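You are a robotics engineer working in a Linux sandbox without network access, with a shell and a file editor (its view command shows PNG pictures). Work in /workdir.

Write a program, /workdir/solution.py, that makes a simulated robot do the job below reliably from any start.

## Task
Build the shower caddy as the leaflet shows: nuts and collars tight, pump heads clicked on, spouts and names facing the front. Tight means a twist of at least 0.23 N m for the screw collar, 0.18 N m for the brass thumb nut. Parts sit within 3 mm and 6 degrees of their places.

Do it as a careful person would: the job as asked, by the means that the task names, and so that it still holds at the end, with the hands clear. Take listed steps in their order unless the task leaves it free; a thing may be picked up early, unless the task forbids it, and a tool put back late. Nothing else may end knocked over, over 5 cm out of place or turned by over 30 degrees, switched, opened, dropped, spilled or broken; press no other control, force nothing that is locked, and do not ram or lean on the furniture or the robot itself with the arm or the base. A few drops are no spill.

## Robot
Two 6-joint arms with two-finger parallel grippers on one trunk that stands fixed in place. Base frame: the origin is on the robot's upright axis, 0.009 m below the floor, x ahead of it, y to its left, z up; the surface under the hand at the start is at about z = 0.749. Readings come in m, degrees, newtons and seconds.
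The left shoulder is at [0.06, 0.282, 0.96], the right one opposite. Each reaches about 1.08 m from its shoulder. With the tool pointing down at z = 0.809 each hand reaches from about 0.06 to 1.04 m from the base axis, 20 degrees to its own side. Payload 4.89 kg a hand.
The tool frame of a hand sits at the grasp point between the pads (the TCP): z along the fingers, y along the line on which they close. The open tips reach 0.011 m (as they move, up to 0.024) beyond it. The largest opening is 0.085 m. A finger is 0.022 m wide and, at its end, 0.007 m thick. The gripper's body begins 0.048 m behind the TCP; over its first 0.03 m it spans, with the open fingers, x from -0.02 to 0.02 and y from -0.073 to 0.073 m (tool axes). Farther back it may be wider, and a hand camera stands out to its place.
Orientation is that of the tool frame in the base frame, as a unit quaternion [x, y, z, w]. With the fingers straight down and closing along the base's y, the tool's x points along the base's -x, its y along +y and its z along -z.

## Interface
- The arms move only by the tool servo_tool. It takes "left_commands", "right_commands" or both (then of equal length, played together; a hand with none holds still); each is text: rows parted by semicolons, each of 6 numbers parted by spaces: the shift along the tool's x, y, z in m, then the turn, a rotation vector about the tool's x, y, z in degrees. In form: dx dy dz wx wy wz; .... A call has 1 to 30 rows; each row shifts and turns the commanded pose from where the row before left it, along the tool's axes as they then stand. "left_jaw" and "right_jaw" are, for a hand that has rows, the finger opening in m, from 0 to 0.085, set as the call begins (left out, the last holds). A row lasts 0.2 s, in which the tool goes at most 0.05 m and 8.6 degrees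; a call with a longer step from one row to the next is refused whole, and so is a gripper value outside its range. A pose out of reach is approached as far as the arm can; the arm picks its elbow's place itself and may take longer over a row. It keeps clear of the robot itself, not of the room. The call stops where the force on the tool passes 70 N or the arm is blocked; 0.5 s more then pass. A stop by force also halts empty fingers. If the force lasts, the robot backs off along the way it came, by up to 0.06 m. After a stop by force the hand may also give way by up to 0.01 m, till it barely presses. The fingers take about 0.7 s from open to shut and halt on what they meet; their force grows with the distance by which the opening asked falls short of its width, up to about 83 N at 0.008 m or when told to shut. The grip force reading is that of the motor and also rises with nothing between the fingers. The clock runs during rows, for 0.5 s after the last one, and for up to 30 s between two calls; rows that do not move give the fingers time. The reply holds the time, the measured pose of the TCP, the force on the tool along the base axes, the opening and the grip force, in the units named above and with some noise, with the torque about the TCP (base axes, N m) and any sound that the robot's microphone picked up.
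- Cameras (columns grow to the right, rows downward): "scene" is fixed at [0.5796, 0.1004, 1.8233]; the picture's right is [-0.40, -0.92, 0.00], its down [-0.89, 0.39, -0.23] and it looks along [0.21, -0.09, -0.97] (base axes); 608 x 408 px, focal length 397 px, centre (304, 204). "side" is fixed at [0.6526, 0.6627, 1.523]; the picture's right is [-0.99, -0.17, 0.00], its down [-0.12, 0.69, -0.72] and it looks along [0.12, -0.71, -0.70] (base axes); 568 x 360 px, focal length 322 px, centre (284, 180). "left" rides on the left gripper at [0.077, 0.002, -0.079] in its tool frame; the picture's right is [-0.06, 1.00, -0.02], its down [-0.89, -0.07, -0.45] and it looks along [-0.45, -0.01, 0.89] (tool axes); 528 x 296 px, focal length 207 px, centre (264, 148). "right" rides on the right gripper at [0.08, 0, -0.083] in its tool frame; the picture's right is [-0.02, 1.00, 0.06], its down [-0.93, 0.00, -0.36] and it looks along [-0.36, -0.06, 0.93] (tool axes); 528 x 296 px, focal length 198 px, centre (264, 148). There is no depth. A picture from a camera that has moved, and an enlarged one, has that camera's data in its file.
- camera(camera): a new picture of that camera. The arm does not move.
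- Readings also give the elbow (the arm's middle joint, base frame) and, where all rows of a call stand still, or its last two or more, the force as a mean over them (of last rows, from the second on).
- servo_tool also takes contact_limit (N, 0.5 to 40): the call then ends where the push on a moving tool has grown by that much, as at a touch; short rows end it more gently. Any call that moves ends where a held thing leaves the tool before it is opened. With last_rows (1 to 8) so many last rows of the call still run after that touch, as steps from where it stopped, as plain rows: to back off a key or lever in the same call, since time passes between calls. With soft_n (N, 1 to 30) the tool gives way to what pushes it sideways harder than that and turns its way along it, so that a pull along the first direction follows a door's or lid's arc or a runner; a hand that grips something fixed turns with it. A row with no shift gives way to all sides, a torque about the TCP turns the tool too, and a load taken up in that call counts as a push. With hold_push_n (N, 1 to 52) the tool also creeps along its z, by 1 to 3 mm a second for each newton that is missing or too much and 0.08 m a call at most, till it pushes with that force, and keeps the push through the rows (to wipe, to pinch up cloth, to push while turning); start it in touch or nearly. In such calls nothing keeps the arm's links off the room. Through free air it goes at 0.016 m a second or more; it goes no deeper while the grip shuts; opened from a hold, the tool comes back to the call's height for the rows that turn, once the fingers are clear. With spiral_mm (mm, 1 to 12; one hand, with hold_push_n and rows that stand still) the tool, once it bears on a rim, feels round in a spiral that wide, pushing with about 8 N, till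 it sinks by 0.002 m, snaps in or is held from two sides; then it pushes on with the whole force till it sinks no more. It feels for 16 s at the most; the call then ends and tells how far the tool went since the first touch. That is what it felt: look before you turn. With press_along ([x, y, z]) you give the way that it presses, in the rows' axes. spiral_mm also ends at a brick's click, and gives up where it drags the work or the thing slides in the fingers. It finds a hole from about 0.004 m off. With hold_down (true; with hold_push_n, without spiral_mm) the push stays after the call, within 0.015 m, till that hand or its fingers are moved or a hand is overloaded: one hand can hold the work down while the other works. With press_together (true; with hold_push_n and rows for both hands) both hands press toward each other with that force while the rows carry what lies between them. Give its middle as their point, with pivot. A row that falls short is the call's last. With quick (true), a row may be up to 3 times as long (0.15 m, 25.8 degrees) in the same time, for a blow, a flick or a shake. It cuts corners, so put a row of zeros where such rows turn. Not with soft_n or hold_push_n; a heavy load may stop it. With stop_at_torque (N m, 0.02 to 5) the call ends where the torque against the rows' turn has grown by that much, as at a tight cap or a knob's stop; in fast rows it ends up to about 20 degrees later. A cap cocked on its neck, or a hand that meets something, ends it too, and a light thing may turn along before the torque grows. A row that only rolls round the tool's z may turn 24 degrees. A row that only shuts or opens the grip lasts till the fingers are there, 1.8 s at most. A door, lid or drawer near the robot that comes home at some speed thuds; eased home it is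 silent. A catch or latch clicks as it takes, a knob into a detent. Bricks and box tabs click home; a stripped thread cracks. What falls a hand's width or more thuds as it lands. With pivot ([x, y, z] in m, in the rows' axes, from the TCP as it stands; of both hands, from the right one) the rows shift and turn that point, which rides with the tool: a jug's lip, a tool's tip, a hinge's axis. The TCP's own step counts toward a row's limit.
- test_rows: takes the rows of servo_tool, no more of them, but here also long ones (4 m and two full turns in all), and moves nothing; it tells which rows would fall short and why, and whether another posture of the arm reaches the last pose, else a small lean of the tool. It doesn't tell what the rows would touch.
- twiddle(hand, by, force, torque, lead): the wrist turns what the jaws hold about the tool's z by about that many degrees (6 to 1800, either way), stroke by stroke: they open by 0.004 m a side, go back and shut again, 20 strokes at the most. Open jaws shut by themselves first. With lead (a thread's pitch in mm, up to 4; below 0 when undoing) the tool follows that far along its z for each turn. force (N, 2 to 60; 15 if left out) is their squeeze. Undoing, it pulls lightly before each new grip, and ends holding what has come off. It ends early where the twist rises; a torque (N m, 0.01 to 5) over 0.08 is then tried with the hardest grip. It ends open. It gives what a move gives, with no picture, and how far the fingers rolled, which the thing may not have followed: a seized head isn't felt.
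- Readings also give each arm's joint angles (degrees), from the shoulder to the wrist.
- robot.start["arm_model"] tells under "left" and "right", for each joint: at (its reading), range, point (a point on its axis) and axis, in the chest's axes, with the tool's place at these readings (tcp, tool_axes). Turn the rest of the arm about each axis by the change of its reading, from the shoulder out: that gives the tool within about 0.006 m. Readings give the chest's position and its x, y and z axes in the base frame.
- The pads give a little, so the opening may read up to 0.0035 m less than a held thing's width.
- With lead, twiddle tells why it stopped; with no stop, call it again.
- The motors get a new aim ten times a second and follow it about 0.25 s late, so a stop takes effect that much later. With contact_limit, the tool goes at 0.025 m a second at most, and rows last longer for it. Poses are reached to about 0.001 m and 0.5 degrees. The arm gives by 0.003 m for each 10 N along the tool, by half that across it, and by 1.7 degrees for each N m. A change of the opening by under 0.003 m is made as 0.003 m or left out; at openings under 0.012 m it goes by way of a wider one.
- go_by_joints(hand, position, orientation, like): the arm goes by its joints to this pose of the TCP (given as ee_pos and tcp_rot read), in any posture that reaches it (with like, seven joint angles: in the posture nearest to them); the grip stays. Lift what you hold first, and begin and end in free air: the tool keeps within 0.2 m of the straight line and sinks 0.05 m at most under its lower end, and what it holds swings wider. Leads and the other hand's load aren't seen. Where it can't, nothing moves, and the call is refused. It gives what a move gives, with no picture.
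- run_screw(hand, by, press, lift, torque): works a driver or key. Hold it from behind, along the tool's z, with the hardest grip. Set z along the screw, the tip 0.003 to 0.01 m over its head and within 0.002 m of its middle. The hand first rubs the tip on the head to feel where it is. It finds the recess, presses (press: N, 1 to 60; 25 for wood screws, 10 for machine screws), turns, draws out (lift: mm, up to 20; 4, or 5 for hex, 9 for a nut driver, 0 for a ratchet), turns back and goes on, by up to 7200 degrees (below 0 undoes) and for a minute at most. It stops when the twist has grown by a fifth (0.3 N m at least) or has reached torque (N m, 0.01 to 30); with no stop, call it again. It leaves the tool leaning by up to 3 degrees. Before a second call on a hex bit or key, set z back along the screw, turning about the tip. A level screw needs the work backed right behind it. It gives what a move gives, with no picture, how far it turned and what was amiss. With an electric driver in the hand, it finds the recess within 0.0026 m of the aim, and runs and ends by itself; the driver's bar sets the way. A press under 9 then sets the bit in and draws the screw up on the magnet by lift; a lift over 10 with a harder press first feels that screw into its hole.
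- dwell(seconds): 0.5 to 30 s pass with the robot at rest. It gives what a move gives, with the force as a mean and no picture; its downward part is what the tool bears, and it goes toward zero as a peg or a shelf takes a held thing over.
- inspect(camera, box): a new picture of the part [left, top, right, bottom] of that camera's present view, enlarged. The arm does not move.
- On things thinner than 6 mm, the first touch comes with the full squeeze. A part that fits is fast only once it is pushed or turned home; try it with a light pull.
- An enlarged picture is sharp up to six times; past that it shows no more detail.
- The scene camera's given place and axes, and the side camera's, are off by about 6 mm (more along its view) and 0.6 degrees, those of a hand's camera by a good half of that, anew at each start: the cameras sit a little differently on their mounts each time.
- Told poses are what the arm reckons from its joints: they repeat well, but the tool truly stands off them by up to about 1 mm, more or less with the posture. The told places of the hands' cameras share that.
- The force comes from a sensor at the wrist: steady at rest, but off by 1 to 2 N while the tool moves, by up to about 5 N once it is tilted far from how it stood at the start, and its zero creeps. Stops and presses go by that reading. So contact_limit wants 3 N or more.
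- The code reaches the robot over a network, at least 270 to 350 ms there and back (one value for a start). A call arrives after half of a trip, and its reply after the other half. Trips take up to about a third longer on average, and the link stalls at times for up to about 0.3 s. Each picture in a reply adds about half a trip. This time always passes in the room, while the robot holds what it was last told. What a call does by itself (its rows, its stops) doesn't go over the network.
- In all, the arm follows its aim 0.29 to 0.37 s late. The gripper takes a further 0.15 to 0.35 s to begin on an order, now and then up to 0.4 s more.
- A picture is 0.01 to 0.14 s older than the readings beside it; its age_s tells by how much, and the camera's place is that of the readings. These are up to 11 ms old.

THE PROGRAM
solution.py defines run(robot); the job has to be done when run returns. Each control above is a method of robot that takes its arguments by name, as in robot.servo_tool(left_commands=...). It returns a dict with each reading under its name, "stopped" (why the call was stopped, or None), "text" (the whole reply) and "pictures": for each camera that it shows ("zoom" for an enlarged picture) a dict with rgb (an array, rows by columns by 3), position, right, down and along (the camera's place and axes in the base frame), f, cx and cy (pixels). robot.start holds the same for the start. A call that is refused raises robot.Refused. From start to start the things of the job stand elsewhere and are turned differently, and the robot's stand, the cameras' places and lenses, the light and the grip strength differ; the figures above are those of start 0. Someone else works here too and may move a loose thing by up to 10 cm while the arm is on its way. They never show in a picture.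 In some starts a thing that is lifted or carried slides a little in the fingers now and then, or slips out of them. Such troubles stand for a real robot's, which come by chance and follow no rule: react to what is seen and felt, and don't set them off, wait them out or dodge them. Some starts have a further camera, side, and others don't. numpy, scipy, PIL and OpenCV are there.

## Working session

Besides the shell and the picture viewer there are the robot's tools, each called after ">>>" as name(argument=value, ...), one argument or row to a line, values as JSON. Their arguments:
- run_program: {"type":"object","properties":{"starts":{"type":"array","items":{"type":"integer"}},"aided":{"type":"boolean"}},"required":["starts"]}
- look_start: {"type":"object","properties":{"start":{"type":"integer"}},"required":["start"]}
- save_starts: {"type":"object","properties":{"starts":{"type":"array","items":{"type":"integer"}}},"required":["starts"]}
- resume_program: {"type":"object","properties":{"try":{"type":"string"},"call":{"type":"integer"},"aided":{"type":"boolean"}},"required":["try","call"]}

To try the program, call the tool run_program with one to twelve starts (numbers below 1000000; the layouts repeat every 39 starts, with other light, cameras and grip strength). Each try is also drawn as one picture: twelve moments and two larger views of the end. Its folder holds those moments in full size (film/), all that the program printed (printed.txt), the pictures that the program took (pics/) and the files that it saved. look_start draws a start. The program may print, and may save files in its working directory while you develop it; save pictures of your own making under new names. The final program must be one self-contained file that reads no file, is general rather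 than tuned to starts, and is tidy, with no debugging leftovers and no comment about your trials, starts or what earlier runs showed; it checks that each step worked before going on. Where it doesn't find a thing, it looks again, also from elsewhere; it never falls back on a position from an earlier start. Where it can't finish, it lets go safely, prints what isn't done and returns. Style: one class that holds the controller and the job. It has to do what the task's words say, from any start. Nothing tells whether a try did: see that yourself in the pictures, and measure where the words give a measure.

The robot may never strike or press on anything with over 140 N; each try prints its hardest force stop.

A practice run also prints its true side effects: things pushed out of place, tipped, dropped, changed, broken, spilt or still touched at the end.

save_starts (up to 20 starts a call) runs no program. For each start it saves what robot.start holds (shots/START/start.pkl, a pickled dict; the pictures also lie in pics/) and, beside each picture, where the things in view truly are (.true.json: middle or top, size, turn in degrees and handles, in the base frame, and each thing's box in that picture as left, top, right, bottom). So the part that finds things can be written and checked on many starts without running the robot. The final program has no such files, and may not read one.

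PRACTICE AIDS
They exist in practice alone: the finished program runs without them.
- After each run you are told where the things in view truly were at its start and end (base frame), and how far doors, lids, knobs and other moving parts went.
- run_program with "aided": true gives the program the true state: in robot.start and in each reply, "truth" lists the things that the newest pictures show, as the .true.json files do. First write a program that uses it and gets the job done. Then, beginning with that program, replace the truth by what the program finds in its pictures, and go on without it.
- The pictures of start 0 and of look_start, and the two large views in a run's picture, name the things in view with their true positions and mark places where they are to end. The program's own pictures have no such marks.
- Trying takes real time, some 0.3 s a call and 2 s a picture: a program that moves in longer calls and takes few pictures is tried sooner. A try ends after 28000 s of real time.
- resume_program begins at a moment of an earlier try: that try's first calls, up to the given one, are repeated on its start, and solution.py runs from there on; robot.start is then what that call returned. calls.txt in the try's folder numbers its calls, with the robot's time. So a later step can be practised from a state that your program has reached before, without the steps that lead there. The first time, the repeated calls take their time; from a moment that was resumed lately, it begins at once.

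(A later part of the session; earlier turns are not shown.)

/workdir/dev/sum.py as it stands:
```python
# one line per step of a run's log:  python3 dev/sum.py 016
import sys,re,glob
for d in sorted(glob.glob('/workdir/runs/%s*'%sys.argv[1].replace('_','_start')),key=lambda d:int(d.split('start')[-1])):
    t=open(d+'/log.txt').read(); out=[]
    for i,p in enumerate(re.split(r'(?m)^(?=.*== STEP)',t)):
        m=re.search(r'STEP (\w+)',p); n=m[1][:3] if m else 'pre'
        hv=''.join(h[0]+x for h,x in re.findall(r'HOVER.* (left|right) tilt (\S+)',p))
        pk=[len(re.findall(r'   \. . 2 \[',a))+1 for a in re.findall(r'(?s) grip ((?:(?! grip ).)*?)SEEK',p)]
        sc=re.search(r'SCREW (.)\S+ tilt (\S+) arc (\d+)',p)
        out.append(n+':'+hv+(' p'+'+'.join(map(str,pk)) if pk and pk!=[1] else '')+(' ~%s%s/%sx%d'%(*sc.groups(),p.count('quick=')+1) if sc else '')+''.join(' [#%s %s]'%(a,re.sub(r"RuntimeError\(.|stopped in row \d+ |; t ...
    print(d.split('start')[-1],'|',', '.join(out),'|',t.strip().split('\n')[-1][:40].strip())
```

```bash
cd /workdir; cat src/f_move.py
```

```text
    # ------------------------------------------------------------ moving

    def play(self, steps, jaw=None, **options):
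        """Sends each hand its steps, one for each row. Returns whether a stop that was asked for ended them."""
        count = max(map(len, steps.values()))
        for first in range(0, count, 30):
            call = dict(options)
            for hand, each in steps.items():
                part = np.array([*each, *[STILL] * (count - len(each))][first:first + 30])
                rows = np.c_[part[:, :3, 3] / 1000, turn_between(STILL, part)]
                call[f"{hand}_commands"] = "; ".join(" ".join(f"{value:.6f}" for value in row) for row in rows)
                if jaw is not None:
                    call[f"{hand}_jaw"] = float(np.clip(jaw, 0, 85)) / 1000
            self.note(self.robot.servo_tool(**call))
            stopped = self.reading["stopped"]
            if self.held and "left the tool" in (stopped or ""):
                self.dropped()
            if stopped and not set(options) - {"quick"}:
                raise RuntimeError(stopped)
            if stopped:
                return True
        return False

    def lead(self, hand, poses, rest=0, **options):
        """Leads a hand through the poses and lets it rest for some rows."""
        return self.play({hand: steps_along([self.tool(hand), *poses]) + [STILL] * rest}, **options)

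    def steer(self, hand, goal, **options):
        self.lead(hand, eased(self.tool(hand), goal), **options)

    def feel(self, hand, goal, force=5, step=2.0):
        """Moves slowly to a pose. Returns whether a touch ended the move."""
        return self.lead(hand, straight(self.tool(hand), goal, step), contact_limit=force)

    def jaws(self, hand, opening):
        self.play({hand: [STILL]}, opening)

    def clearance(self, hand, opening, margin):
        """A function that tells how far the hand, with what it holds, could sink from each of some poses."""
        held = self.held if self.held and self.held.hand == hand else None
        chart = widened(relief(self.floor, self.others(held and held.thing)), margin)
        points = np.vstack([skin(finger_shape(opening), 8), HAND_SKIN]
                           + ([apply(held.offset, underside(held.thing.shape))] if held else []))
        return lambda tools: np.minimum(headroom(chart, apply(tools, points)),
                                        headroom(chart, posture(hand, tools).underside))

    def outlook(self, hand, tool, opening, thing, pose):
        """The length of the edges of a thing in a pose that a hand's camera would see from a tool pose."""
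        size = np.array(self.lens[hand]["rgb"].shape[1::-1])
        view = Record(pose=tool @ self.mount[hand], f=self.lens[hand]["f"], centre=size / 2, size=size)
        others = self.screens(thing, pose) + [(finger_shape(opening), tool)]
        others += [(self.held.thing.shape, tool @ self.held.offset)] if self.held else []
        spacing = thing.radius / 25 / pixel_size(view, apply(pose, Z * thing.corners[:, 2].max() / 2))
        return len(seen_edges(view, thing.shape, pose, others, spacing)) * thing.radius / 25

    def vantages(self, hand, home, opening, thing, pose):
        """Poses from which to look at a thing: the home pose last, after one beside it, or two if it shows little."""
        clearance, shares, choices = self.clearance(hand, opening, 8), np.linspace(0.15, 1, 12), []
        to_other_end = 60 * home[:3, 0] * (1, 1, 0) * (thing.name == "tray")
        for shift in (60, -60, 40, -40, 100, -100):
            way = moved(home, np.outer(shares, shift * home[:3, 1] + to_other_end))
            rise = max(np.max((4 - clearance(way)) / shares), 0)
            tool = moved(way[-1], rise * Z)
            arm = posture(hand, tool)
            if rise < 50 and arm.span < FULL_SPAN + 6 and abs(arm.spin) < FULL_SPIN + 2:
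                choices.append(Record(tool=tool, side=shift > 0, seen=self.outlook(hand, tool, opening, thing, pose),
                                      cost=rise + 0.7 * abs(abs(shift) - 60) + 0.01 * arm.span))
        at_home = self.outlook(hand, home, opening, thing, pose)
        most = max(1, at_home, *(choice.seen for choice in choices))
        choices.sort(key=lambda choice: choice.cost + 150 * max(0.6 - choice.seen / most, 0))
        second = [choice for choice in choices if choice.side != choices[0].side and choice.seen > 3 * at_home]
        return [choice.tool for choice in second[:1] + choices[:1]] + [home]

    def detours(self, start, goal):
        """Points to go by way of: none, or for a part, which is best carried low, some in front of the caddy."""
        if not self.held or self.held.thing is self.base:
            return [()]
        start, front = start[:3, 3], -self.base.pose[:3, 1]
        gate = goal[:3, 3] + 80 * front
        abreast = start + max((gate - start) @ front, 0) * front
        return [(), (gate,), *((abreast + share * (gate - abreast), gate) for share in (0, 0.3, 0.6))]

    def path(self, hand, goal, opening):
        """Poses that take a hand, and what it holds, past all that is in the way and down to the goal."""
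        start, clearance = self.tool(hand), self.clearance(hand, opening, 12)

        def room(tools):
            if self.held and self.held.hand == hand:
                return clearance(tools) - (30 if self.held.thing is self.base else 16)
            return np.minimum(clearance(tools) - 25, tools[:, 2, 3] - self.table - 170)

        way = min((route(hand, start, goal, room, via) for via in self.detours(start, goal)),
                  key=lambda way: way[:, 2, 3].max() + 0.3 * length(np.diff(way[:, :2, 3], axis=0)).sum())
        poses = eased(start, way[0])
        for a, b in zip(way, way[1:]):
            poses += straight(a, b, 48, 8.4)
        return poses + eased(way[-1], goal)

    def travel(self, hand, goal, jaw=None):
        """Takes a hand to a pose through free air, after the other hand has made way."""
        for other in HANDS:
            if other != hand and length((self.tool(other) - station(other, *self.PARK))[:3, 3]) > 30:
                self.lead(other, self.path(other, station(other, *self.PARK), self.gap(other)))
        self.lead(hand, self.path(hand, goal, max(jaw or 0, self.gap(hand))), jaw=jaw)

    def lead_both(self, ways, jaw=None, **options):
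        return self.play({hand: steps_along([self.tool(hand), *ways[hand]]) for hand in HANDS}, jaw, **options)

    def station_both(self, *place):
        self.lead_both({hand: self.path(hand, station(hand, *place), 85) for hand in HANDS}, 85)

    def let_go(self, hand, rise):
        """Opens the fingers a little and lifts the hand."""
        self.held = None
        self.jaws(hand, self.gap(hand) + self.RELEASE + 1)
        self.steer(hand, moved(self.tool(hand), rise * Z))

    # ------------------------------------------------------------ planning

    def charts(self, *but, planned=()):
        chart = relief(self.floor, [*self.others(*but), *planned])
        return {margin: widened(chart, margin) for margin in (2, 5, 10, 20)}

    def options(self, thing, pose, charts, slack):
        """For a thing in this pose: the cheapest grasp and its cost, by hand and family."""
        if thing.name not in self.grasps:
            self.grasps[thing.name] = grasps(thing, self.scale)
        best = {}
        for width in {grasp.width for grasp in self.grasps[thing.name]}:
            group = [grasp for grasp in self.grasps[thing.name] if grasp.width == width]
            tools = self.gripping(pose, np.array([grasp.pose for grasp in group]), width)
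            for hand in HANDS:
                costs = strain(hand, tools, width + slack, charts, max(thing.kind.entry + 20, 40))
                for i in np.flatnonzero(np.isfinite(costs) & (abs(tools[:, 2, 1]) < 0.4)):
                    if costs[i] < best.get((hand, group[i].family), [np.inf])[0]:
                        best[hand, group[i].family] = (costs[i], group[i])
        return best

    def picks(self, thing, *ignored):
        """The ways to take a thing; where there is no other, with the fingers opened less than usual."""
        charts = self.charts(thing, *ignored)
        for thing.slack in (self.APPROACH, self.RELEASE - 2):
            found = self.options(thing, thing.pose, charts, thing.slack)
            if found:
                break
        return found

    def gripping(self, pose, holds, width):
        """Tool poses for holds on a thing in a pose, raised as far as it takes for the pads to clear the table.

        The upper wall of a thing that has rolled is pinched more nearly level, which rights the thing.
        """
        tools = pose @ holds
        inward = tools[..., :3, 1] * np.sign(inverse(holds)[..., 1, 3:])
        sag = np.degrees(np.arcsin(np.clip(-inward[..., 2:], 0, 0.42))) * (width < 3)
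        tools = moved(tools, turn=sag * unit(np.cross(inward, Z)), pivot=apply(tools, (tip(width) - 4) * Z))
        corners = np.array([(x, side * (width / 2 + 14), tip(width)) for x in (11, -11) for side in (1, -1)])
        lowest = apply(tools, corners)[..., 2].min(-1)
        return moved(tools, np.multiply.outer(np.clip(self.table + 0.8 - lowest, 0, 6), Z))

    def clearings(self, thing, poses, near, planned=()):
        """Each of these poses over the origin, shifted to the nearest point where the table has room for the thing."""
        spots = np.mgrid[600:900:12, -600:601:12, :1].reshape(3, -1).T
        heights = relief(self.floor, [*self.others(thing), *planned]) - self.table
        low, tall, edge = (CELL * ndimage.distance_transform_edt(bare)
                           for bare in (heights < 1, heights < 60, heights > -1))
        lack = np.maximum(38 - np.min([low, tall - 45, 2.5 * edge], axis=0), 0)
        costs = [length(spots[:, :2] - near) + 30 * lack[cells(spots[:, None] + outline)].max(1)
                 for outline in apply(poses, skin(thing.shape, 16))]
        return list(moved(poses, spots[np.argmin(costs, axis=1)]))

    def stopover(self, thing, picks, places, planned=()):
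        """A pose in which a thing can be put down to be taken anew, and the plan that gets it there."""
        poses = [thing.pose @ about(Z, 180)] if self.racked(thing, thing.pose) else []
        for rest in self.resting(thing, True):
            steady = apply(rest, thing.corners)[:, 2].min() < self.table + 1 and not 0.2 < abs(rest[2, 2]) < 0.99
            turns = np.arange(0, 360 / (thing.kind.sides if abs(rest[2, 2]) > 0.99 else 1), 30)
            for y in (0, thing.pose[1, 3]) if steady else ():
                poses += self.clearings(thing, about(Z, turns) @ rest, (700, y), planned)
        charts = self.charts(thing, planned=planned)
        stops = [(pose, self.options(thing, pose, charts, self.APPROACH)) for pose in poses]
        for _ in range(3):
            legs = [(pose, pair(picks, there), pair(there, places)) for pose, there in stops]
            ways = [(first.cost + second.cost - 40 * self.racked(thing, pose) - 50 * pose[2, 2], pose, first)
                    for pose, first, second in legs if first and second]
            if ways:
                return min(ways, key=lambda way: way[0])[1:]
            places = {key: way for _, there in stops if pair(there, places) for key, way in there.items()}
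        raise RuntimeError(f"no hand can bring the {thing.name} to its seat")

    # ------------------------------------------------------------ taking and placing

    def hover(self, hand, home, opening, thing, reach):
        """Brings the open hand to a pose over a thing and measures the thing on arriving."""
        poses = self.vantages(hand, reachable(hand, home), opening, thing, thing.pose)
        self.travel(hand, poses[0], opening)
        self.fit(self.look_from(hand, poses, self.visible(thing), reach + 3), thing, reach)

    def reach_for(self, thing, plan):
        home = moved(self.gripping(thing.pose, plan.pick.pose, plan.pick.width), np.clip(thing.radius, 40, 135) * Z)
        self.hover(plan.hand, home, plan.pick.width + thing.slack, thing, 14)

    def take(self, thing, plan):
        """Grips the thing that the hand hovers over."""
        hand, width, doubt = plan.hand, plan.pick.width, thing.astray * (5 if thing.name in self.LONG else 2)
        goal = moved(self.gripping(thing.pose, plan.pick.pose, width), -doubt * Z)
        above = moved(goal, (self.tool(hand)[2, 3] - goal[2, 3]) * Z)
        self.lead(hand, straight(self.tool(hand), reachable(hand, above))
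                  + eased(reachable(hand, above), moved(goal, 20 * Z)))
        if self.feel(hand, goal, 6, 4) and self.tool(hand)[2, 3] > goal[2, 3] + doubt + 2.5:
            self.missed(thing, "the fingers met something beside it")
        if thing.name in self.LONG:
            self.fit([self.close_up(hand, self.visible(thing), 5)], thing, 3)
        asked = width - np.clip(thing.kind.force / self.strength + 0.5, 4, 12)
        self.jaws(hand, asked)
        if not -4.5 < self.gap(hand) - width < 2.5 or self.gap(hand) < 1.5 < width / 2:
            self.missed(thing, "it is not between the fingers")
        squeeze = np.clip(self.gap(hand) - asked, 3, 8) if asked > 0 else 8
        self.strength = self.reading[f"{hand}_gripper_force"] / squeeze
        offset = inverse(self.tool(hand)) @ thing.pose
        nominal = inverse(plan.pick.pose)
        offset = moved(inverse(plan.place.pose), apply(offset - nominal, plan.pick.point) * (1, 0, 1))
        self.held = Record(thing=thing, hand=hand, offset=offset, point=plan.place.point, width=width,
                           origin=self.tool(hand) @ offset, misses=[])

    def missed(self, thing, reason):
        if thing.astray:
            self.lose(thing, thing.pose)
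        raise RuntimeError(f"the {thing.name} was not gripped: {reason}")

    def carry(self, pose):
        self.travel(self.held.hand, pose @ inverse(self.held.offset))
        self.held.thing.pose = self.in_hand()

    def in_hand(self):
        return self.tool(self.held.hand) @ self.held.offset

    def dropped(self):
        thing = self.held.thing
        self.lose(thing, self.in_hand())
        self.held = None
        raise RuntimeError(f"the {thing.name} has slipped out of the fingers")

    def check_grip(self, view):
        """Measures how the held thing sits in the fingers."""
        held, thing, tool = self.held, self.held.thing, self.tool(self.held.hand)
        give = min(self.gap(held.hand) / held.width, 1) if thing.name == "bottle" else 1
        squash = tool @ np.diag([1, give, 1, 1]) @ inverse(tool)
        pose, closing = squash @ self.in_hand(), tool[:3, 1]
        axes = np.array([np.cross(closing, pose[:3, 2]), closing, pose[:3, 2]]).T
        pivot, screens = apply(pose, held.point), self.screens(thing, pose)
        clear, found = refine([view], thing, pose, (0.7, 0.4, 0.3, 0.2, 0.7, 1), axes, pivot, screens)
        edge_on = thing.name == "name" and abs(unit(pivot - view.pose[:3, 3]) @ pose[:3, 1]) < 0.35
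        if clear < 0.7 and not edge_on:
            widest = 44 if thing.astray and thing.name == "bottle" else 12
            swung = moved(pose, turn=np.outer(np.arange(-widest, widest + 1, 2), closing), pivot=pivot)
            sunk = np.vstack([moved(swung, -depth * Z) for depth in np.arange(0, thing.corners[:, 2].max() / 9, 4)])
            _, guess = sweep(view, thing, sunk, 7, axes[:, 0], view.blockers + screens)
            better, slid = refine([view], thing, guess, (1, 1, 1, 0.3, 2, 3), axes, pivot, screens)
            needed = max(clear + 0.1 + 0.12 * length(turn_between(pose, slid)) / widest, 0.5)
            if better > needed and length(apply(slid, held.point) - pivot + 5 * Z) < 13:
                clear, found = better, slid
        if clear > 0.3:
            held.offset = inverse(squash @ tool) @ found
        elif self.gap(held.hand) < held.width - 3.5:
            self.dropped()

    def put_down(self, pose):
        """Stands the held thing on the table, or back in its rack."""
        hand, thing = self.held.hand, self.held.thing
        entry = thing.kind.entry * self.scale if pose[2, 3] > self.table + 3 and pose[2, 2] > 0.9 else 0
        self.carry(moved(pose, (entry + 10) * Z))
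        view = self.close_up(hand, apply(self.in_hand(), thing.corners), 15)
        self.check_grip(view)
        if self.racked(thing, pose):
            _, pose = refine([view], self.new_thing("groove"), pose, (0.01, 1.5, 0.01, 0.01, 0.01, 1), pose[:3, :3],
                             others=[(thing.shape, self.in_hand()), *self.screens(thing, pose)[:-1]])
            if not self.seek(pose):
                return self.put_down(*self.clearings(thing, frame([self.table * Z], heading(pose) * Z), pose[:2, 3]))
        else:
            self.steer(hand, moved(pose, (entry + 4) * Z) @ inverse(self.held.offset))
            self.feel(hand, moved(pose, -Z) @ inverse(self.held.offset), 3)
        thing.pose, thing.astray = pose, pose[2, 2] < 0.99
        self.let_go(hand, 40)

    def line_up(self, step):
        """Carries the held thing over its seat and measures both there."""
        hand, thing, host = self.held.hand, self.held.thing, self.host(step)
        # A bottle also has to clear the tray, which stands higher than the rim of its pocket.
        above = moved(self.seat(step), (thing.kind.entry * self.scale + (19 if thing.name == "bottle" else 10)) * Z)
        poses = self.vantages(hand, above @ inverse(self.held.offset), self.gap(hand), host, host.pose)
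        self.travel(hand, poses[0])
        mouth = apply(moved(above, -32 * Z), thing.corners * (1, 1, 0))
        views = self.look_from(hand, poses, np.vstack([mouth, apply(above, thing.corners)]), 14)
        self.check_grip(views[0])
        for view in views:
            view.blockers.append((thing.shape, view.tool @ self.held.offset))
        views = [view for view in views
                 if len(seen_edges(view, host.shape, host.pose, view.blockers + self.screens(host, host.pose))) > 60]
        if views:
            self.fit(views, host, 6)

    def lower(self, hand, goal, kind):
        """Lowers the held thing until it is borne, not just rubbed. Returns whether it is in its seat then."""
        target, push = moved(goal, -Z), kind.push
        for _ in range(5):
            before = self.tool(hand)[2, 3]
            self.feel(hand, target, push, 2 if kind.entry < 50 else 4)
            above = self.tool(hand)[2, 3] - goal[2, 3]
            if above < kind.seated:
                return True
            if push > kind.push and before - self.tool(hand)[2, 3] < 1.5:
                break
            target, push = moved(self.tool(hand), -(above + 1) * Z), kind.push + 4
        return False

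    def spiral(self, hand, goal, kind):
        """Lets the hand feel round with the held thing pressed on. Returns whether it is in its seat then."""
        self.play({hand: [STILL] * 2}, hold_push_n=8, spiral_mm=2, press_along=(-self.tool(hand)[2, :3]).tolist())
        return self.tool(hand)[2, 3] - goal[2, 3] < kind.seated

    def seek(self, seat):
        """Lowers the held thing into a seat. Where it catches, it is lifted and tried at the likeliest spot left.

        A spot is two shifts and the shift of the thing's ends by a turn, each in units of its play.
        """
        held, hand, kind = self.held, self.held.hand, self.held.thing.kind
        goal, turns, axes = seat @ inverse(held.offset), 2.4 * (kind.doubt[2] > 0), seat[:3, :2]
        units = kind.play * np.array([1, 1, np.degrees(1 / held.thing.corners[:, 0].max())])
        spots = np.moveaxis(np.mgrid[-4.8:5:0.4, -4.8:5:0.4, -turns:turns + 0.1:0.4], 0, -1)
        self.steer(hand, moved(goal, (kind.entry * self.scale + 3) * Z))
        aim, held.thing.pose = goal, seat
        for _ in range(10):
            if self.lower(hand, aim, kind) or held.thing.name == "plate" and self.spiral(hand, aim, kind):
                return True
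            held.misses.append(self.tool(hand))
            chance = np.exp(-0.5 * length(spots / (kind.doubt + 1e-9)) ** 2)
            for tool in held.misses:
                tried = (*(tool @ held.offset - seat)[:3, 3] @ axes, turn_between(goal, tool)[2] * (turns > 0))
                chance *= 1 - 0.9 * np.exp(-length(spots - tried / units) ** 4)
            *shift, turn = units * spots.reshape(-1, 3)[ndimage.gaussian_filter(chance, 1.3).argmax()]
            aim, height = moved(goal, axes @ shift, turn * Z, seat[:3, 3]), self.tool(hand)[2, 3] - goal[2, 3]
            self.lead(hand, [moved(self.tool(hand), 2 * Z), moved(aim, (height + 2) * Z)])
        return False

    def insert(self, step):
        """Sets the held thing into its seat, lets go and looks whether it is there."""
        hand, thing = self.held.hand, self.held.thing
        # A plate that has caught on a stud hangs askew in the fingers and has to be taken anew.
        for _ in range(1 if thing.name == "plate" else 3):
            self.line_up(step)
            if self.seek(self.seat(step)):
                break
        else:
            raise RuntimeError(f"the {thing.name} does not go in")
        thing.pose, thing.seat, thing.astray = self.seat(step), step, False
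        if thing.name == "head" and self.press(hand):
            self.fasten(thing)
        self.let_go(hand, 40)
        self.confirm(hand, thing)

    def host(self, step):
        """The thing that guides a step's part into its seat."""
        place = apply(self.base.pose, self.scale * step.place)
        return min((thing for thing in self.known(step.host) if thing.seat or thing is self.base),
                   key=lambda thing: length(thing.pose[:2, 3] - place[:2]))

    def seat(self, step):
        """The pose in which a step's part is let go."""
        pose, host = self.base.pose @ frame(self.scale * step.place), self.host(step)
        if host is not self.base:
            pose[:3, 3] = apply(host.pose, self.scale * (step.place - host.seat.place))
        return pose

    def confirm(self, hand, thing):
        """Checks by sight that a thing sits where it is meant to; if not, it counts as loose again."""
        meant, step = thing.pose, thing.seat
        try:
            view = self.locate(hand, thing, 5)
            if thing.name == "name":
                thing.pose = self.lettered(view, thing)
            off = apply(thing.pose, thing.middle) - apply(meant, thing.middle)
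            turn = turn_between(meant, thing.pose) * (1, 1, thing.kind.sides < ROUND)
            if length(off * (1, 1, 0.6)) > 3 or length(turn) > 4.5:
                raise RuntimeError(f"the {thing.name} sits askew")
        except RuntimeError:
            thing.seat, thing.astray = (step, False) if thing.fast else (None, True)
            raise

    # ------------------------------------------------------------ screwing and pressing

    def fast_pose(self, thing):
        """Where a seated thing is once it is screwed or pressed home."""
        return moved(self.seat(thing.seat), -thing.seat.sink * self.scale * Z)

    def fasten(self, thing):
        thing.pose, thing.fast, self.snapped = self.fast_pose(thing), True, False

    def stroke_plan(self, thing):
        """The hand, and the tool poses 10 degrees apart, of the handiest clockwise stroke round a thing."""
        charts, turns, choices = self.charts(thing), about(Z, -10 * np.arange(72)), []
        for grasp in self.grasps[thing.name]:
            for hand in HANDS if grasp.closing == 0 and grasp.hold is thing.kind.grips[0] else ():
                tools = turns @ grasp.pose
                placed = self.fast_pose(thing) @ tools
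                costs = strain(hand, placed, grasp.width + self.RELEASE, charts, 30)
                runs, count = ndimage.label(np.isfinite(costs))
                choices += [(np.mean(costs[runs == run]) + grasp.cost + 900 / np.sum(runs == run), hand, grasp,
                             tools[runs == run][:31]) for run in range(1, count + 1) if np.sum(runs == run) > 3]
        if not choices:
            raise RuntimeError(f"no hand can turn the {thing.name}")
        return min(choices, key=lambda choice: choice[0])[1:]

    def swing(self, hand, axis, angle, pace, sink=0.0):
        """Poses that take a hand clockwise round an upright axis."""
        shares = np.linspace(0, 1, int(abs(angle) / pace) + 2)[:, None]
        return list(moved(self.tool(hand), -sink * shares * Z, -angle * shares * Z, axis)[1:])

    def tighten(self, hand, axis, jaw, torque, angle):
        """Grips anew and turns bit by bit, by the angle at most. Returns whether the twist has passed the torque."""
        self.play({hand: [STILL] * 3}, self.gap(hand) + self.RELEASE)
        slack, twists = self.twist(hand), [0.0]
        self.jaws(hand, jaw)
        for count in range(int(angle / 3)):
            self.lead(hand, self.swing(hand, axis, 3, 2))
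            twists.append(self.twist(hand) - slack)
            if min(twists[-2:]) > torque + 0.07 or (twists[-1] > torque + 0.22 and twists[-2] > 0.1):
                return True
            if count > 3 and max(twists) < 0.05:
                break
        return False

    def screw(self, thing):
        """Runs a nut or collar down its thread stroke by stroke and tightens it."""
        step = thing.seat
        hand, grasp, arc = self.stroke_plan(thing)
        opening, span, pitch = grasp.width + self.RELEASE, 10 * (len(arc) - 1), step.pitch / 360
        facing = heading(self.base.pose) * Z
        self.hover(hand, frame(thing.pose[:3, 3] + 30 * Z, facing) @ arc[0], opening, thing, 5)
        axis = thing.pose[:3, 3]
        first, depth = frame(axis, facing) @ arc[0], axis[2] - self.fast_pose(thing)[2, 3]

        def swung():
            return (heading(first @ inverse(self.tool(hand))) + 20) % 360 - 20

        sunk, squeeze, firmness, tight = 0.0, np.clip(25 / self.strength, 3.5, 8), 26, False
        self.steer(hand, moved(first, 12 * Z))
        self.feel(hand, first, 8, 4)
        for _ in range(int(1.7 * step.sink / pitch / span) + 3):
            stroke = moved(np.array(self.swing(hand, axis, span, 8.4 if grasp.tilt else 23, pitch * span)), -Z)
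            snug = self.lead(hand, [self.tool(hand)] * 2 + list(stroke), jaw=grasp.width - squeeze,
                             stop_at_torque=0.12 + 0.006 * abs(grasp.tilt))
            squeeze = np.clip(squeeze * firmness / max(self.reading[f"{hand}_gripper_force"], 10), 3, 9)
            if snug and span - swung() > 30:
                before = swung()
                tight = self.tighten(hand, axis, grasp.width - squeeze, step.torque, min(span - before, 45))
                firmness *= 1.3 if swung() - before > 25 else 1
            if tight or firmness > 60:
                break
            sunk = min(sunk + pitch * swung(), depth)
            back = [self.tool(hand)] * 2 + self.swing(hand, axis, -swung(), 14 if grasp.tilt else 25)
            self.lead(hand, back + [moved(first, -sunk * Z)], jaw=opening, quick=True)
        self.let_go(hand, 30)
        thing.pose = moved(thing.pose, -(depth if tight else sunk) * Z)
        self.locate(hand, thing, 5)
        self.follow_caddy(hand, axis)
        if not tight or thing.pose[2, 3] > self.fast_pose(thing)[2, 3] + 2.8:
            raise RuntimeError(f"the {thing.name} does not get tight")
        self.fasten(thing)

    def follow_caddy(self, hand, pivot):
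        """Looks from higher up whether the caddy has turned along."""
        landmark = self.landmark()
        above = frame(apply(landmark.pose, landmark.middle) * (1, 1, 0) + (0, 0, self.table + 260))
        self.travel(hand, reachable(hand, above @ about(Y, -10) @ DOWN))
        self.find_caddy([self.close_up(hand, self.visible(landmark), 40)], pivot)

    def press(self, hand):
        """Presses straight down until a snap has been heard, then eases off. Returns whether it has."""
        start, rest = self.tool(hand), self.force(hand)[2]
        for _ in range(14):
            load, drift = self.force(hand)[2] - rest, (self.tool(hand) - start)[:3, 3]
            if self.snapped or load > 57 or drift[2] < -20:
                break
            shift = -drift * (1, 1, 0) - np.clip(0.3 * (60 - load), 3.5, 9) * Z
            self.lead(hand, straight(self.tool(hand), moved(self.tool(hand), shift), 4))
        for _ in range(6):
            load = self.force(hand)[2] - rest
            if load > 4:
                self.lead(hand, straight(self.tool(hand), moved(self.tool(hand), 0.42 * load * Z), 8))
        return self.snapped

    def click_on(self, thing):
        """Presses a head that stands on its stem down with the shut fingertips."""
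        top = thing.corners[:, 2].max() * Z
        ways = self.options(POINT, thing.pose @ frame(top - 20 * Z), self.charts(thing, *self.known("pump")), 0)
        plan = pair(ways, ways)
        if not plan:
            raise RuntimeError("no hand can press the head")
        on_top = frame(top) @ plan.pick.pose
        self.hover(plan.hand, moved(thing.pose @ on_top, 30 * Z), 0, thing, 5)
        self.steer(plan.hand, moved(thing.pose @ on_top, 6 * Z))
        self.feel(plan.hand, moved(thing.pose @ on_top, -6 * Z), 4)
        snapped = self.press(plan.hand)
        self.steer(plan.hand, moved(self.tool(plan.hand), 30 * Z))
        if not snapped:
            raise RuntimeError("the head does not click on")
        self.fasten(thing)
        self.confirm(plan.hand, thing)
```

```bash
cd /workdir; cat src/d_plan.py; cat src/b_parts.py
```

```text
# ---------------------------------------------------------------- reach and room

CELL, MAP_CORNER, MAP_SIZE = 1.5, np.array([400, -900]), (640, 1200)
FULL_SPAN, FULL_SPIN, FULL_LEAN = 806, 170, 52
STILL, DOWN = np.eye(4), about(Y, 180)
HAND_SKIN = skin(HAND_SHAPE, 16)


def cells(points):
    index = np.clip((points[..., :2] - MAP_CORNER) / CELL + 0.5, 0, np.array(MAP_SIZE) - 1).astype(int)
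    return index[..., 0], index[..., 1]


def ground_plan(corners):
    return ((corners[:, :2] - MAP_CORNER) / CELL)[:, ::-1]


def widened(chart, margin):
    size = 2 * round(margin / CELL) + 1
    return cv2.dilate(chart, cv2.getStructuringElement(cv2.MORPH_ELLIPSE, (size, size)))


def narrowed(mask, margin):
    return 1 - widened(1 - mask, margin)


def relief(floor, things):
    """The height map of these things on the floor."""
    chart = floor.copy()
    for corners in sorted((apply(thing.pose, hull) for thing in things for hull in thing.hulls),
                          key=lambda corners: corners[:, 2].max()):
        fill(chart, [ground_plan(corners)], float(corners[:, 2].max()))
    for tray in (thing for thing in things if thing.name == "tray"):
        inside = apply(tray.pose, hulls(abs(tray.shape))[1])
        fill(chart, [ground_plan(inside)], float(inside[:, 2].min()))
    return np.maximum(chart, floor)


def underside(shape):
    """Points over the bottom and the sides of a shape."""
    x, y, a, b, z, _, r, _, _ = shape[0]
    grid = np.mgrid[-a:a + 0.1:16, -b:b + 0.1:16, :1].reshape(3, -1).T
    return np.vstack([grid + (x, y, z), skin(shape, 16)])


def headroom(chart, points):
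    """How far the lowest of each set of points lies above a height map."""
    return (points[..., 2] - chart[cells(points)]).min(-1, initial=999)


def posture(hand, tools):
    """For tool poses: the arm's span, the last joint's angle, the way out from the shoulder, the arm's underside."""
    side = HANDS[hand]
    shoulder = np.array([60, 420 * side, 960])
    wrist = tools[..., :3, 3] - 242 * tools[..., :3, 2] - shoulder
    swing = np.arctan2(wrist[..., 1], wrist[..., 0]) + side * np.arcsin(134 / np.maximum(length(wrist[..., :2]), 134))
    outward = np.stack([np.cos(swing), np.sin(swing), 0 * swing], -1)
    across = np.cross(Z, outward)
    link = unit(np.cross(tools[..., :3, 2], across))
    forearm = wrist - 100 * link + 134 * side * across
    spin = np.degrees(np.arctan2((link * tools[..., :3, 1]).sum(-1), -(link * tools[..., :3, 0]).sum(-1)))
    underside = [share * forearm - side * aside * across - 52 * Z
                 for share in (1.04, 1, 0.95, 0.89, 0.83, 0.77) for aside in range(-50, 180 if share > 0.9 else 50, 45)]
    return Record(span=length(forearm), spin=spin, outward=outward, underside=shoulder + np.stack(underside, -2))


def grasps(thing, scale):
    """All tool poses, in the thing's frame, that pinch it. Those of one family differ only by its symmetry."""
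    found, outside = [], skin(thing.shape, 16)
    for hold in thing.kind.grips:
        closing, tilt = (grid.ravel() for grid in np.meshgrid(np.r_[hold.closing, hold.closing + 180], hold.tilts))
        fingers = finger_shape(hold.width * scale + 2)
        sin, cos = abs(np.sin(np.radians(tilt))), np.cos(np.radians(tilt))
        aside = np.maximum(11 - hold.room * scale / (2 * sin + 1e-9), 0)
        depth = (hold.room * scale - (11 - aside) * sin) / cos
        on_pad = np.c_[-np.sign(tilt) * aside, 0 * tilt, tip(hold.width * scale) - depth]
        poses = (frame(hold.point * scale, hold.roll * Y) @ about(Z, closing - 90) @ about(Y, 180 + hold.flip + tilt)
                 @ frame(-on_pad))
        blinding = np.maximum(75 - distance(abs(thing.shape), apply(poses, CAMERA)), 0)
        costs = hold.cost + 0.5 * abs(tilt) + 2 * blinding
        found += [Record(pose=pose, hold=hold, point=hold.point * scale, width=hold.width * scale, closing=turn,
                         tilt=slant, cost=cost,
                         family=(*np.round(back[:3, 3], 1), slant + hold.flip, turn % (360 // thing.kind.sides)))
                  for pose, back, turn, slant, cost in zip(poses, inverse(poses), closing, tilt, costs)
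                  if distance(HAND_SHAPE, apply(back, outside)).min() > 6
                  and (hold.flip % 180 == 0 or distance(fingers, apply(back, outside)).min() > 0)]
    return found


def strain(hand, tools, opening, charts, lift):
    """A cost for each tool pose, for reach and for tight quarters; infinite where the hand cannot get there."""
    low, high = posture(hand, tools), posture(hand, moved(tools, lift * Z))
    span = np.maximum(low.span, high.span)
    cost = np.maximum(span - 770, 0) / 3 + (low.spin / 60) ** 2 + 60 * abs(tools[:, 2, 1])
    cost[(span > FULL_SPAN) | (span < 300) | (abs(low.spin) > FULL_SPIN) | (lean(tools) > FULL_LEAN)] = np.inf
    live = np.isfinite(cost)
    fingers = apply(tools[live], skin(finger_shape(opening), 6))
    body = np.concatenate([apply(tools[live], HAND_SKIN), low.underside[live]], axis=1)
    for points, margin, room, price in ((fingers, 2, 0.3, np.inf), (fingers, 5, 0.3, 12), (fingers, 10, 0.3, 4),
                                        (body, 10, 6, np.inf), (body, 20, 16, 10)):
        cost[live] += np.where(headroom(charts[margin], points) < room, price, 0)
    return cost


def such(ways, test):
    """Those picks or places whose grasp passes a test."""
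    return {key: (cost, grasp) for key, (cost, grasp) in ways.items() if test(grasp)}


def pair(picks, places):
    """The cheapest plan to take a thing by one of the picks and set it down by one of the places."""
    plans = [Record(cost=cost + places[key][0] + grasp.cost, hand=key[0], pick=grasp, place=places[key][1])
             for key, (cost, grasp) in picks.items() if key in places]
    return min(plans, key=lambda plan: plan.cost, default=None)


def glide(hand, start, goal, shares):
    """Poses on the way between two poses; the hand turns the way round that its last joint allows."""
    ends = np.array([start, goal])
    headings = heading(ends @ DOWN)
    leans = turn_between(about(Z, headings) @ DOWN, ends)
    arms = posture(hand, ends)
    wanted = np.diff(np.degrees(np.arctan2(arms.outward[:, 1], arms.outward[:, 0])) - arms.spin)[0]
    twist = wanted + wrap(headings[1] - headings[0] - wanted)
    blend = np.c_[1 - shares, shares]
    return frame(blend @ ends[:, :3, 3], blend @ leans) @ about(Z, headings[0] + shares * twist) @ DOWN


def straight(start, goal, step=40.0, turn=7.5):
    """The poses, one for each row, that lead from the start to the goal."""
    shift, rotation = goal[:3, 3] - start[:3, 3], turn_between(start, goal)
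    count = int(max(length(shift) / step, length(rotation) / turn)) + 1
    shares = np.arange(1, count + 1)[:, None] / count
    return list(moved(start, shares * shift, shares * rotation))


def eased(start, goal):
    """As straight, but with a short first and last row."""
    shift, rotation = goal[:3, 3] - start[:3, 3], turn_between(start, goal)
    if length(shift) < 12:
        return straight(start, goal)
    share = min(8 / length(shift), 0.3)
    first, last = (moved(start, part * shift, part * rotation) for part in (share, 1 - share))
    return straight(start, first) + straight(first, last) + straight(last, goal)


def steps_along(poses):
    return list(inverse(np.array(poses[:-1])) @ np.array(poses[1:]))


def station(hand, point, turn, tilt):
    """A tool pose given for the left hand, mirrored for the right one."""
    return frame(np.multiply(point, (1, HANDS[hand], 1)), HANDS[hand] * turn * Z) @ about(Y, -tilt) @ DOWN


def reachable(hand, tools):
    """Tool poses drawn back toward the shoulder as far as they are out of reach."""
    arms = posture(hand, tools)
    return moved(tools, -np.maximum(arms.span - FULL_SPAN - 5, 0)[..., None] * arms.outward)


def route(hand, start, goal, room, via=()):
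    """Poses that rise, cross by way of some points and stop over the goal. room(tools): how far each could sink."""
    corners = np.array([start[:3, 3], *via, goal[:3, 3]])
    marks = np.cumsum([0, *length(np.diff(corners[:, :2], axis=0)) + 0.01])
    count = max(len(straight(start, goal)), int(marks[-1] / 40) + 1) + 1
    while length(turn_between(*np.swapaxes([glide(hand, start, goal, np.array([i, i + 1]) / count)
                                            for i in (0, count // 2, count - 1)], 0, 1))).max() > 7.5:
        count += 2
    shares = np.linspace(0, 1, 6 * count + 1)
    dense = glide(hand, start, goal, shares)
    dense[:, :2, 3] = np.transpose([np.interp(shares * marks[-1], marks, corners[:, i]) for i in (0, 1)])
    for _ in range(3):
        least = dense[:, 2, 3] - room(dense)
        least[[0, -1]] = np.maximum(least[[0, -1]], (start[2, 3], goal[2, 3]))
        least = ndimage.maximum_filter1d(least, 13)
        dense[:, 2, 3] = np.minimum(np.maximum.accumulate(least), np.maximum.accumulate(least[::-1])[::-1])
        if posture(hand, dense).span.max() < FULL_SPAN + 7:
            break
        dense = reachable(hand, dense)
    return dense[::6]


# ---------------------------------------------------------------- the kit, at its nominal size

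COLUMNS = (-70, 0, 70)
POSTS = (-126, 126)
ROW, TRAY_ROW, NAME_ROW = 28, -25.1, -58.1

SHAPES = {
    "base": block(142, 66, 0, 6)
    + block(103.35, 21.3, 6, 12, y=TRAY_ROW) + hollow(101.2, 19.15, 6, 12, y=TRAY_ROW)
    + sum((block(27.35, 27.35, 6, 18, x, ROW) + hollow(24.95, 24.95, 6, 18, x, ROW)
           + block(29.2, 5.2, 6, 14, x, NAME_ROW) + hollow(26.9, 2.95, 6, 14, x, NAME_ROW) for x in COLUMNS), [])
    + sum((turned([(6, 7), (106, 7), (106, 3), (130, 3)], x, ROW) for x in POSTS), []),
    "tray": block(100, 18, 0, 18, r=6) + hollow(98, 16, 2, 18, r=4),
    "bottle": turned([(0, 6.6), (2, 8.6), (89.6, 8.6), (93.9, 7.5), (97.1, 4.4), (98.2, 0.1)], a=15.5, b=15.5)
    + turned([(98.2, 12), (121.6, 12), (122.6, 11)]) + bore(8.5, 60, 122.6),
    "plate": block(138, 21, 0, 6) + sum((bore(13.35, 0, 6, x) for x in COLUMNS), [])
    + sum((bore(3.42, 0, 6, x) for x in POSTS), []),
    "nut": turned([(0, 7), (5, 7), (5, 11.7), (6, 12.7), (14, 12.7), (15, 11.7)]) + bore(3.2, 0, 15),
    "pump": turned([(0, 2.5), (65, 2.5), (77, 7.5), (101.5, 7.5), (101.5, 10), (103.5, 10), (103.5, 11.6),
                    (105.5, 11.6), (105.5, 6.5), (121, 6.5), (123, 5), (123, 3.5), (139, 3.5), (140, 2.5)]),
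    "collar": turned([(0, 15), (1, 16), (14.6, 16), (15.6, 15)]) + bore(7.2, 12, 15.6)
    + turned([(0, 13), (12, 13)], sign=-2),
    "head": turned([(0, 10.5), (9, 10.5), (17, 11.6), (19.5, 10.9)]) + block(3.7, 17.5, 13, 17.6, y=-25.7),
    "name": block(26, 2, 0, 28),
    "caddy": block(142, 66, 0, 34) + block(96, 26, 34, 176, y=ROW) + block(139, 13, 34, 130, y=ROW),
    "groove": block(70, 18, -6, 8) + hollow(70, 2.8, 0.01, 8),
    "rack": block(90, 18, 101, 111) + block(5, 18, 8, 101, x=85) + block(5, 18, 8, 101, x=-85)
    + block(90, 28, 0, 8),
}


def grip(point, closing, width, room, cost=0, flip=0, roll=0, tilt=50):
    """A pinch at a point, along each closing direction, that may reach `room` past it and lean by up to `tilt`.

    With flip 180 it comes from below; with roll 90 it closes on the thing's top and bottom.
    """
    return Record(point=np.array(point, float), closing=np.atleast_1d(closing), width=width, room=room,
                  cost=cost, flip=flip, roll=roll, tilts=range(-tilt, tilt + 1, 5))


def sideways(point, closing, width, room, roll=0):
    """The same pinch from either side, for a thing that has fallen over."""
    return [grip(point, closing, width, room, 40, flip, roll) for flip in (90, -90)]


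def kind(colour, sides, grips=(), force=60, entry=0, seated=5, play=0.55, doubt=(1.5, 1.5, 0), push=4, stands=(0,),
         lies=()):
    """What is known of a kind of part.

    sides: in how many turns it looks the same; entry: how far above its seat it meets its guide; seated: below what
    height it is in; play: its clearance there; doubt: by how many times the play its aim may be off along x and y and,
    at its ends, by a turn; stands: heights at which it may stand at first; lies: turns into which it may fall.
    """
    return Record(colour=colour, sides=sides, grips=grips, force=force, entry=entry, seated=seated, play=play,
                  doubt=np.array(doubt), push=push, stands=stands, lies=lies)


ROUND = 36
ANY, LEVEL = range(0, 180, 10), (-20, 0, 20)
KINDS = {
    "base": kind("light", 1, [grip((0, -1.45, 9.5), 90, 9, 2.7)]
                 + [grip((x, ROW, 95), range(0, 180, 20), 14, 12) for x in POSTS], force=200, entry=40),
    "caddy": kind("light", 1),
    "plate": kind("light", 2, [grip((x, 0, 3.5), 90, 42, 2.8, abs(x) / 6) for x in (0, -35, 35, -70, 70)]
                  + [grip((x, 0, 3.5), 0, 43.3, 2.8, 200, tilt=5) for x in (-35, 35)],
                  entry=24, doubt=(1.5, 1.5, 1), stands=(12, 0)),
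    "tray": kind("light", 2, [grip((x, 0, 16), 90, 36, 3.2, abs(x) / 6) for x in (0, -40, 40)]
                 + [grip((0, 0, 12), 90, 36, 8, 15)] + [grip((0, y, 15), 90, 2, 4, 150) for y in (-17, 17)]
                 + [grip((x, 0, 16), 0, 2, 9, 250, tilt=20) for x in (-99, 99)],
                 force=28, entry=6, seated=2.8, play=0.8, doubt=(1.8, 1.3, 1)),
    "rack": kind("wood", 2),
    "groove": kind("wood", 2),
    "bottle": kind(None, 4, [grip((0, 0, z), flats, 24, 9, 2 * (z - 113) + cost) for z in (113, 118)
                             for flats, cost in (((0, 90), 0), ((30, 60, 120, 150), 6))]
                   + sideways((0, 0, 70), (0, 90), 48.2, 10) + sideways((0, 0, 25), (0, 90), 48.2, 10),
                   force=45, entry=12, seated=8.5, play=0.8, doubt=(1.5, 1.5, 1), lies=(90 * X,)),
    "pump": kind("light", ROUND, [grip((0, 0, 114), ANY, 13, 7), grip((0, 0, 132), ANY, 7, 7, 25)]
                 + sideways((0, 0, 35), LEVEL, 5, 4) + sideways((0, 0, 84), LEVEL, 15, 6)
                 + sideways((0, 0, 118), LEVEL, 13, 6),
                 entry=104, seated=12, play=1.5, push=10, stands=(10,), lies=(85 * X,)),
    "name": kind(None, 1, [grip((0, 0, 22), 0, 52, 6), grip((0, 0, 25), 0, 52, 4, 5)]
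                 + [grip((x, 0, 22), 90, 4, 7, 25 + abs(x)) for x in (0, -15, 15)]
                 + [hold for z in (5, 14, 23) for hold in sideways((0, 0, z), 0, 52, 1.3)]
                 + [hold for x in (-15, 0, 15) for hold in sideways((x, 0, 14), 0, 28, 1.3, roll=90)],
                 force=35, entry=8, seated=3.5, play=0.8, doubt=(0.8, 2.2, 0.5), stands=(6, 0), lies=(90 * X, -90 * X)),
    "head": kind("dark", 1, [grip((0, 0, 12), (-11.25, 11.25), 24, 8)]
                 + [grip((0, -15.8, 15.5), 90, 54.8, 3.5 + 4 * (not flip), 20, flip=flip) for flip in (0, 180)]
                 + sideways((0, -15.8, 15.5), 90, 54.8, 4)
                 + [grip((0, y, 9.75), 0, 19.5, 3, 60 + y, flip, roll=90) for y in (0, 7) for flip in (0, 180)],
                 entry=4, seated=2.8, lies=(180 * Y, 21 * X, 90 * Y, -90 * Y)),
    "collar": kind("dark", ROUND, [grip((0, 0, 8), ANY, 31.6, 6.5, flip=flip) for flip in (0, 180)]
                   + sideways((0, 0, 8), LEVEL, 31.6, 8) + sideways((0, 0, 7.8), 0, 15.6, 2, roll=90),
                   entry=38, lies=(180 * X, 90 * X)),
    "nut": kind("brass", ROUND, [grip((0, 0, 10), ANY, 24.8, 8.3), grip((0, 0, 10), ANY, 24.8, 4, flip=180)]
                + sideways((0, 0, 10), LEVEL, 24.8, 8) + sideways((0, 0, 7.5), 0, 15, 2, roll=90),
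                entry=12, lies=(180 * X, 90 * X, 46 * X)),
}
POINT = Record(name="point", kind=kind(None, 1, [grip((0, 0, 0), ANY, 0, 0.01)]), shape=np.array(block(1, 1, -1, 0)))


def leaflet(colours):
    """The steps in their order. place: where in the base's frame the part is let go; host: what guides it there;
    sink: how far it is then screwed or pressed down."""
    def step(name, place, host, colour=None, sink=0, pitch=0, torque=0):
        return Record(name=name, colour=colour, place=np.array(place, float), host=host, sink=sink, pitch=pitch,
                      torque=torque)

    return [step("tray", (0, TRAY_ROW, 6), "base"),
            *(step("bottle", (x, ROW, 6), "base", colour) for x, colour in zip(COLUMNS, colours)),
            step("plate", (0, ROW, 106), "base"),
            *(step("nut", (x, ROW, 118), "plate", sink=6, pitch=1, torque=0.18) for x in POSTS),
            *(step("pump", (x, ROW, 25.5), "bottle") for x in COLUMNS),
            *(step("collar", (x, ROW, 127.6), "pump", sink=6, pitch=3, torque=0.23) for x in COLUMNS),
            *(step("head", (x, ROW, 162), "pump", sink=6.5) for x in COLUMNS),
            *(step("name", (x, NAME_ROW, 6), "base", colour) for x, colour in zip(COLUMNS, colours))]
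```

```bash
cd /workdir/dev; python3 sum.py 055 | grep -E "^(228|231|233)"; ls ../runs/055_start228 ../runs/055_start233 | head -30
```

```text
228 | pre:l0, tra:l0 [#103 the tray has slipped out of the fingers], tra: [#141 no hand can get at the tray], tra:l0, bot:l-35, bot:l0, bot:l-10, pla:l0, nut:l-15 ~l0/300x7, nut:r0 ~l0/300x7, pum:r-30, pum:r-20, pum:r-10, col:l0 ~l0/300x3, col:l0 ~l0/300x3, col:l0 ~l0/300x4 [#590 the caddy is not to be seen] [#624 the caddy is not to be seen] [#656 the caddy is not to be seen] [#688 the caddy is not to be seen] [#720 the caddy is not to be seen] [#752 the caddy is not to be seen] | 1435.2 #753 END real 2638 cpu 280
231 | pre:r-10, tra:r-5 [#62 the tray has slipped out of the fingers], tra:r-5, bot:l-25, bot:l-35, bot:l-50 p7, pla:l35, nut:l-10 p11+1 ~l-15/150x17, nut:r-15 ~r-15/140x19, pum:r-15, pum:r-15, pum:r-15, col:l-25 [#462 the collar is not where it should be], col:r-15 ~r-15/150x6, col:r-10 ~r-20/160x6, col:r-40 ~r-15/150x6, hea:l-30, hea:r-20, hea:l0r-15, nam:r-15, nam: [#765 no hand can bring the name to its seat], nam: [#799 no hand can bring the name to its seat], nam: [#831 no hand can bring the name to its seat], nam: [#863 no hand can bring the name to its seat], nam: [#895 no hand can bring the name to its seat], nam: [#927 no hand can bring the name to its seat] | 2001.6 #928 END real 3634 cpu 308
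233 | pre:, tra:r0, bot:r-35, bot:r-30, bot:r-50 p11+11+11 [#195 the bottle does not go in], bot:r-50 p11+11+11 [#342 the bottle does not go in], bot:r-50 p11+11+11 [#490 the bottle does not go in], bot:r-50 p11+11+11 [#637 the bottle does not go in], bot:l-45 p11+11+11 [#783 the bottle does not go in], bot:l-45 p11+11+11 [#929 the bottle does not go in] | 1625.2 #938 END real 2824 cpu 173
../runs/055_start228:
calls.txt
film
film.png
log.txt
ov
pics
printed.txt
solution.py

../runs/055_start233:
calls.txt
film
film.png
log.txt
ov
pics
printed.txt
solution.py
```

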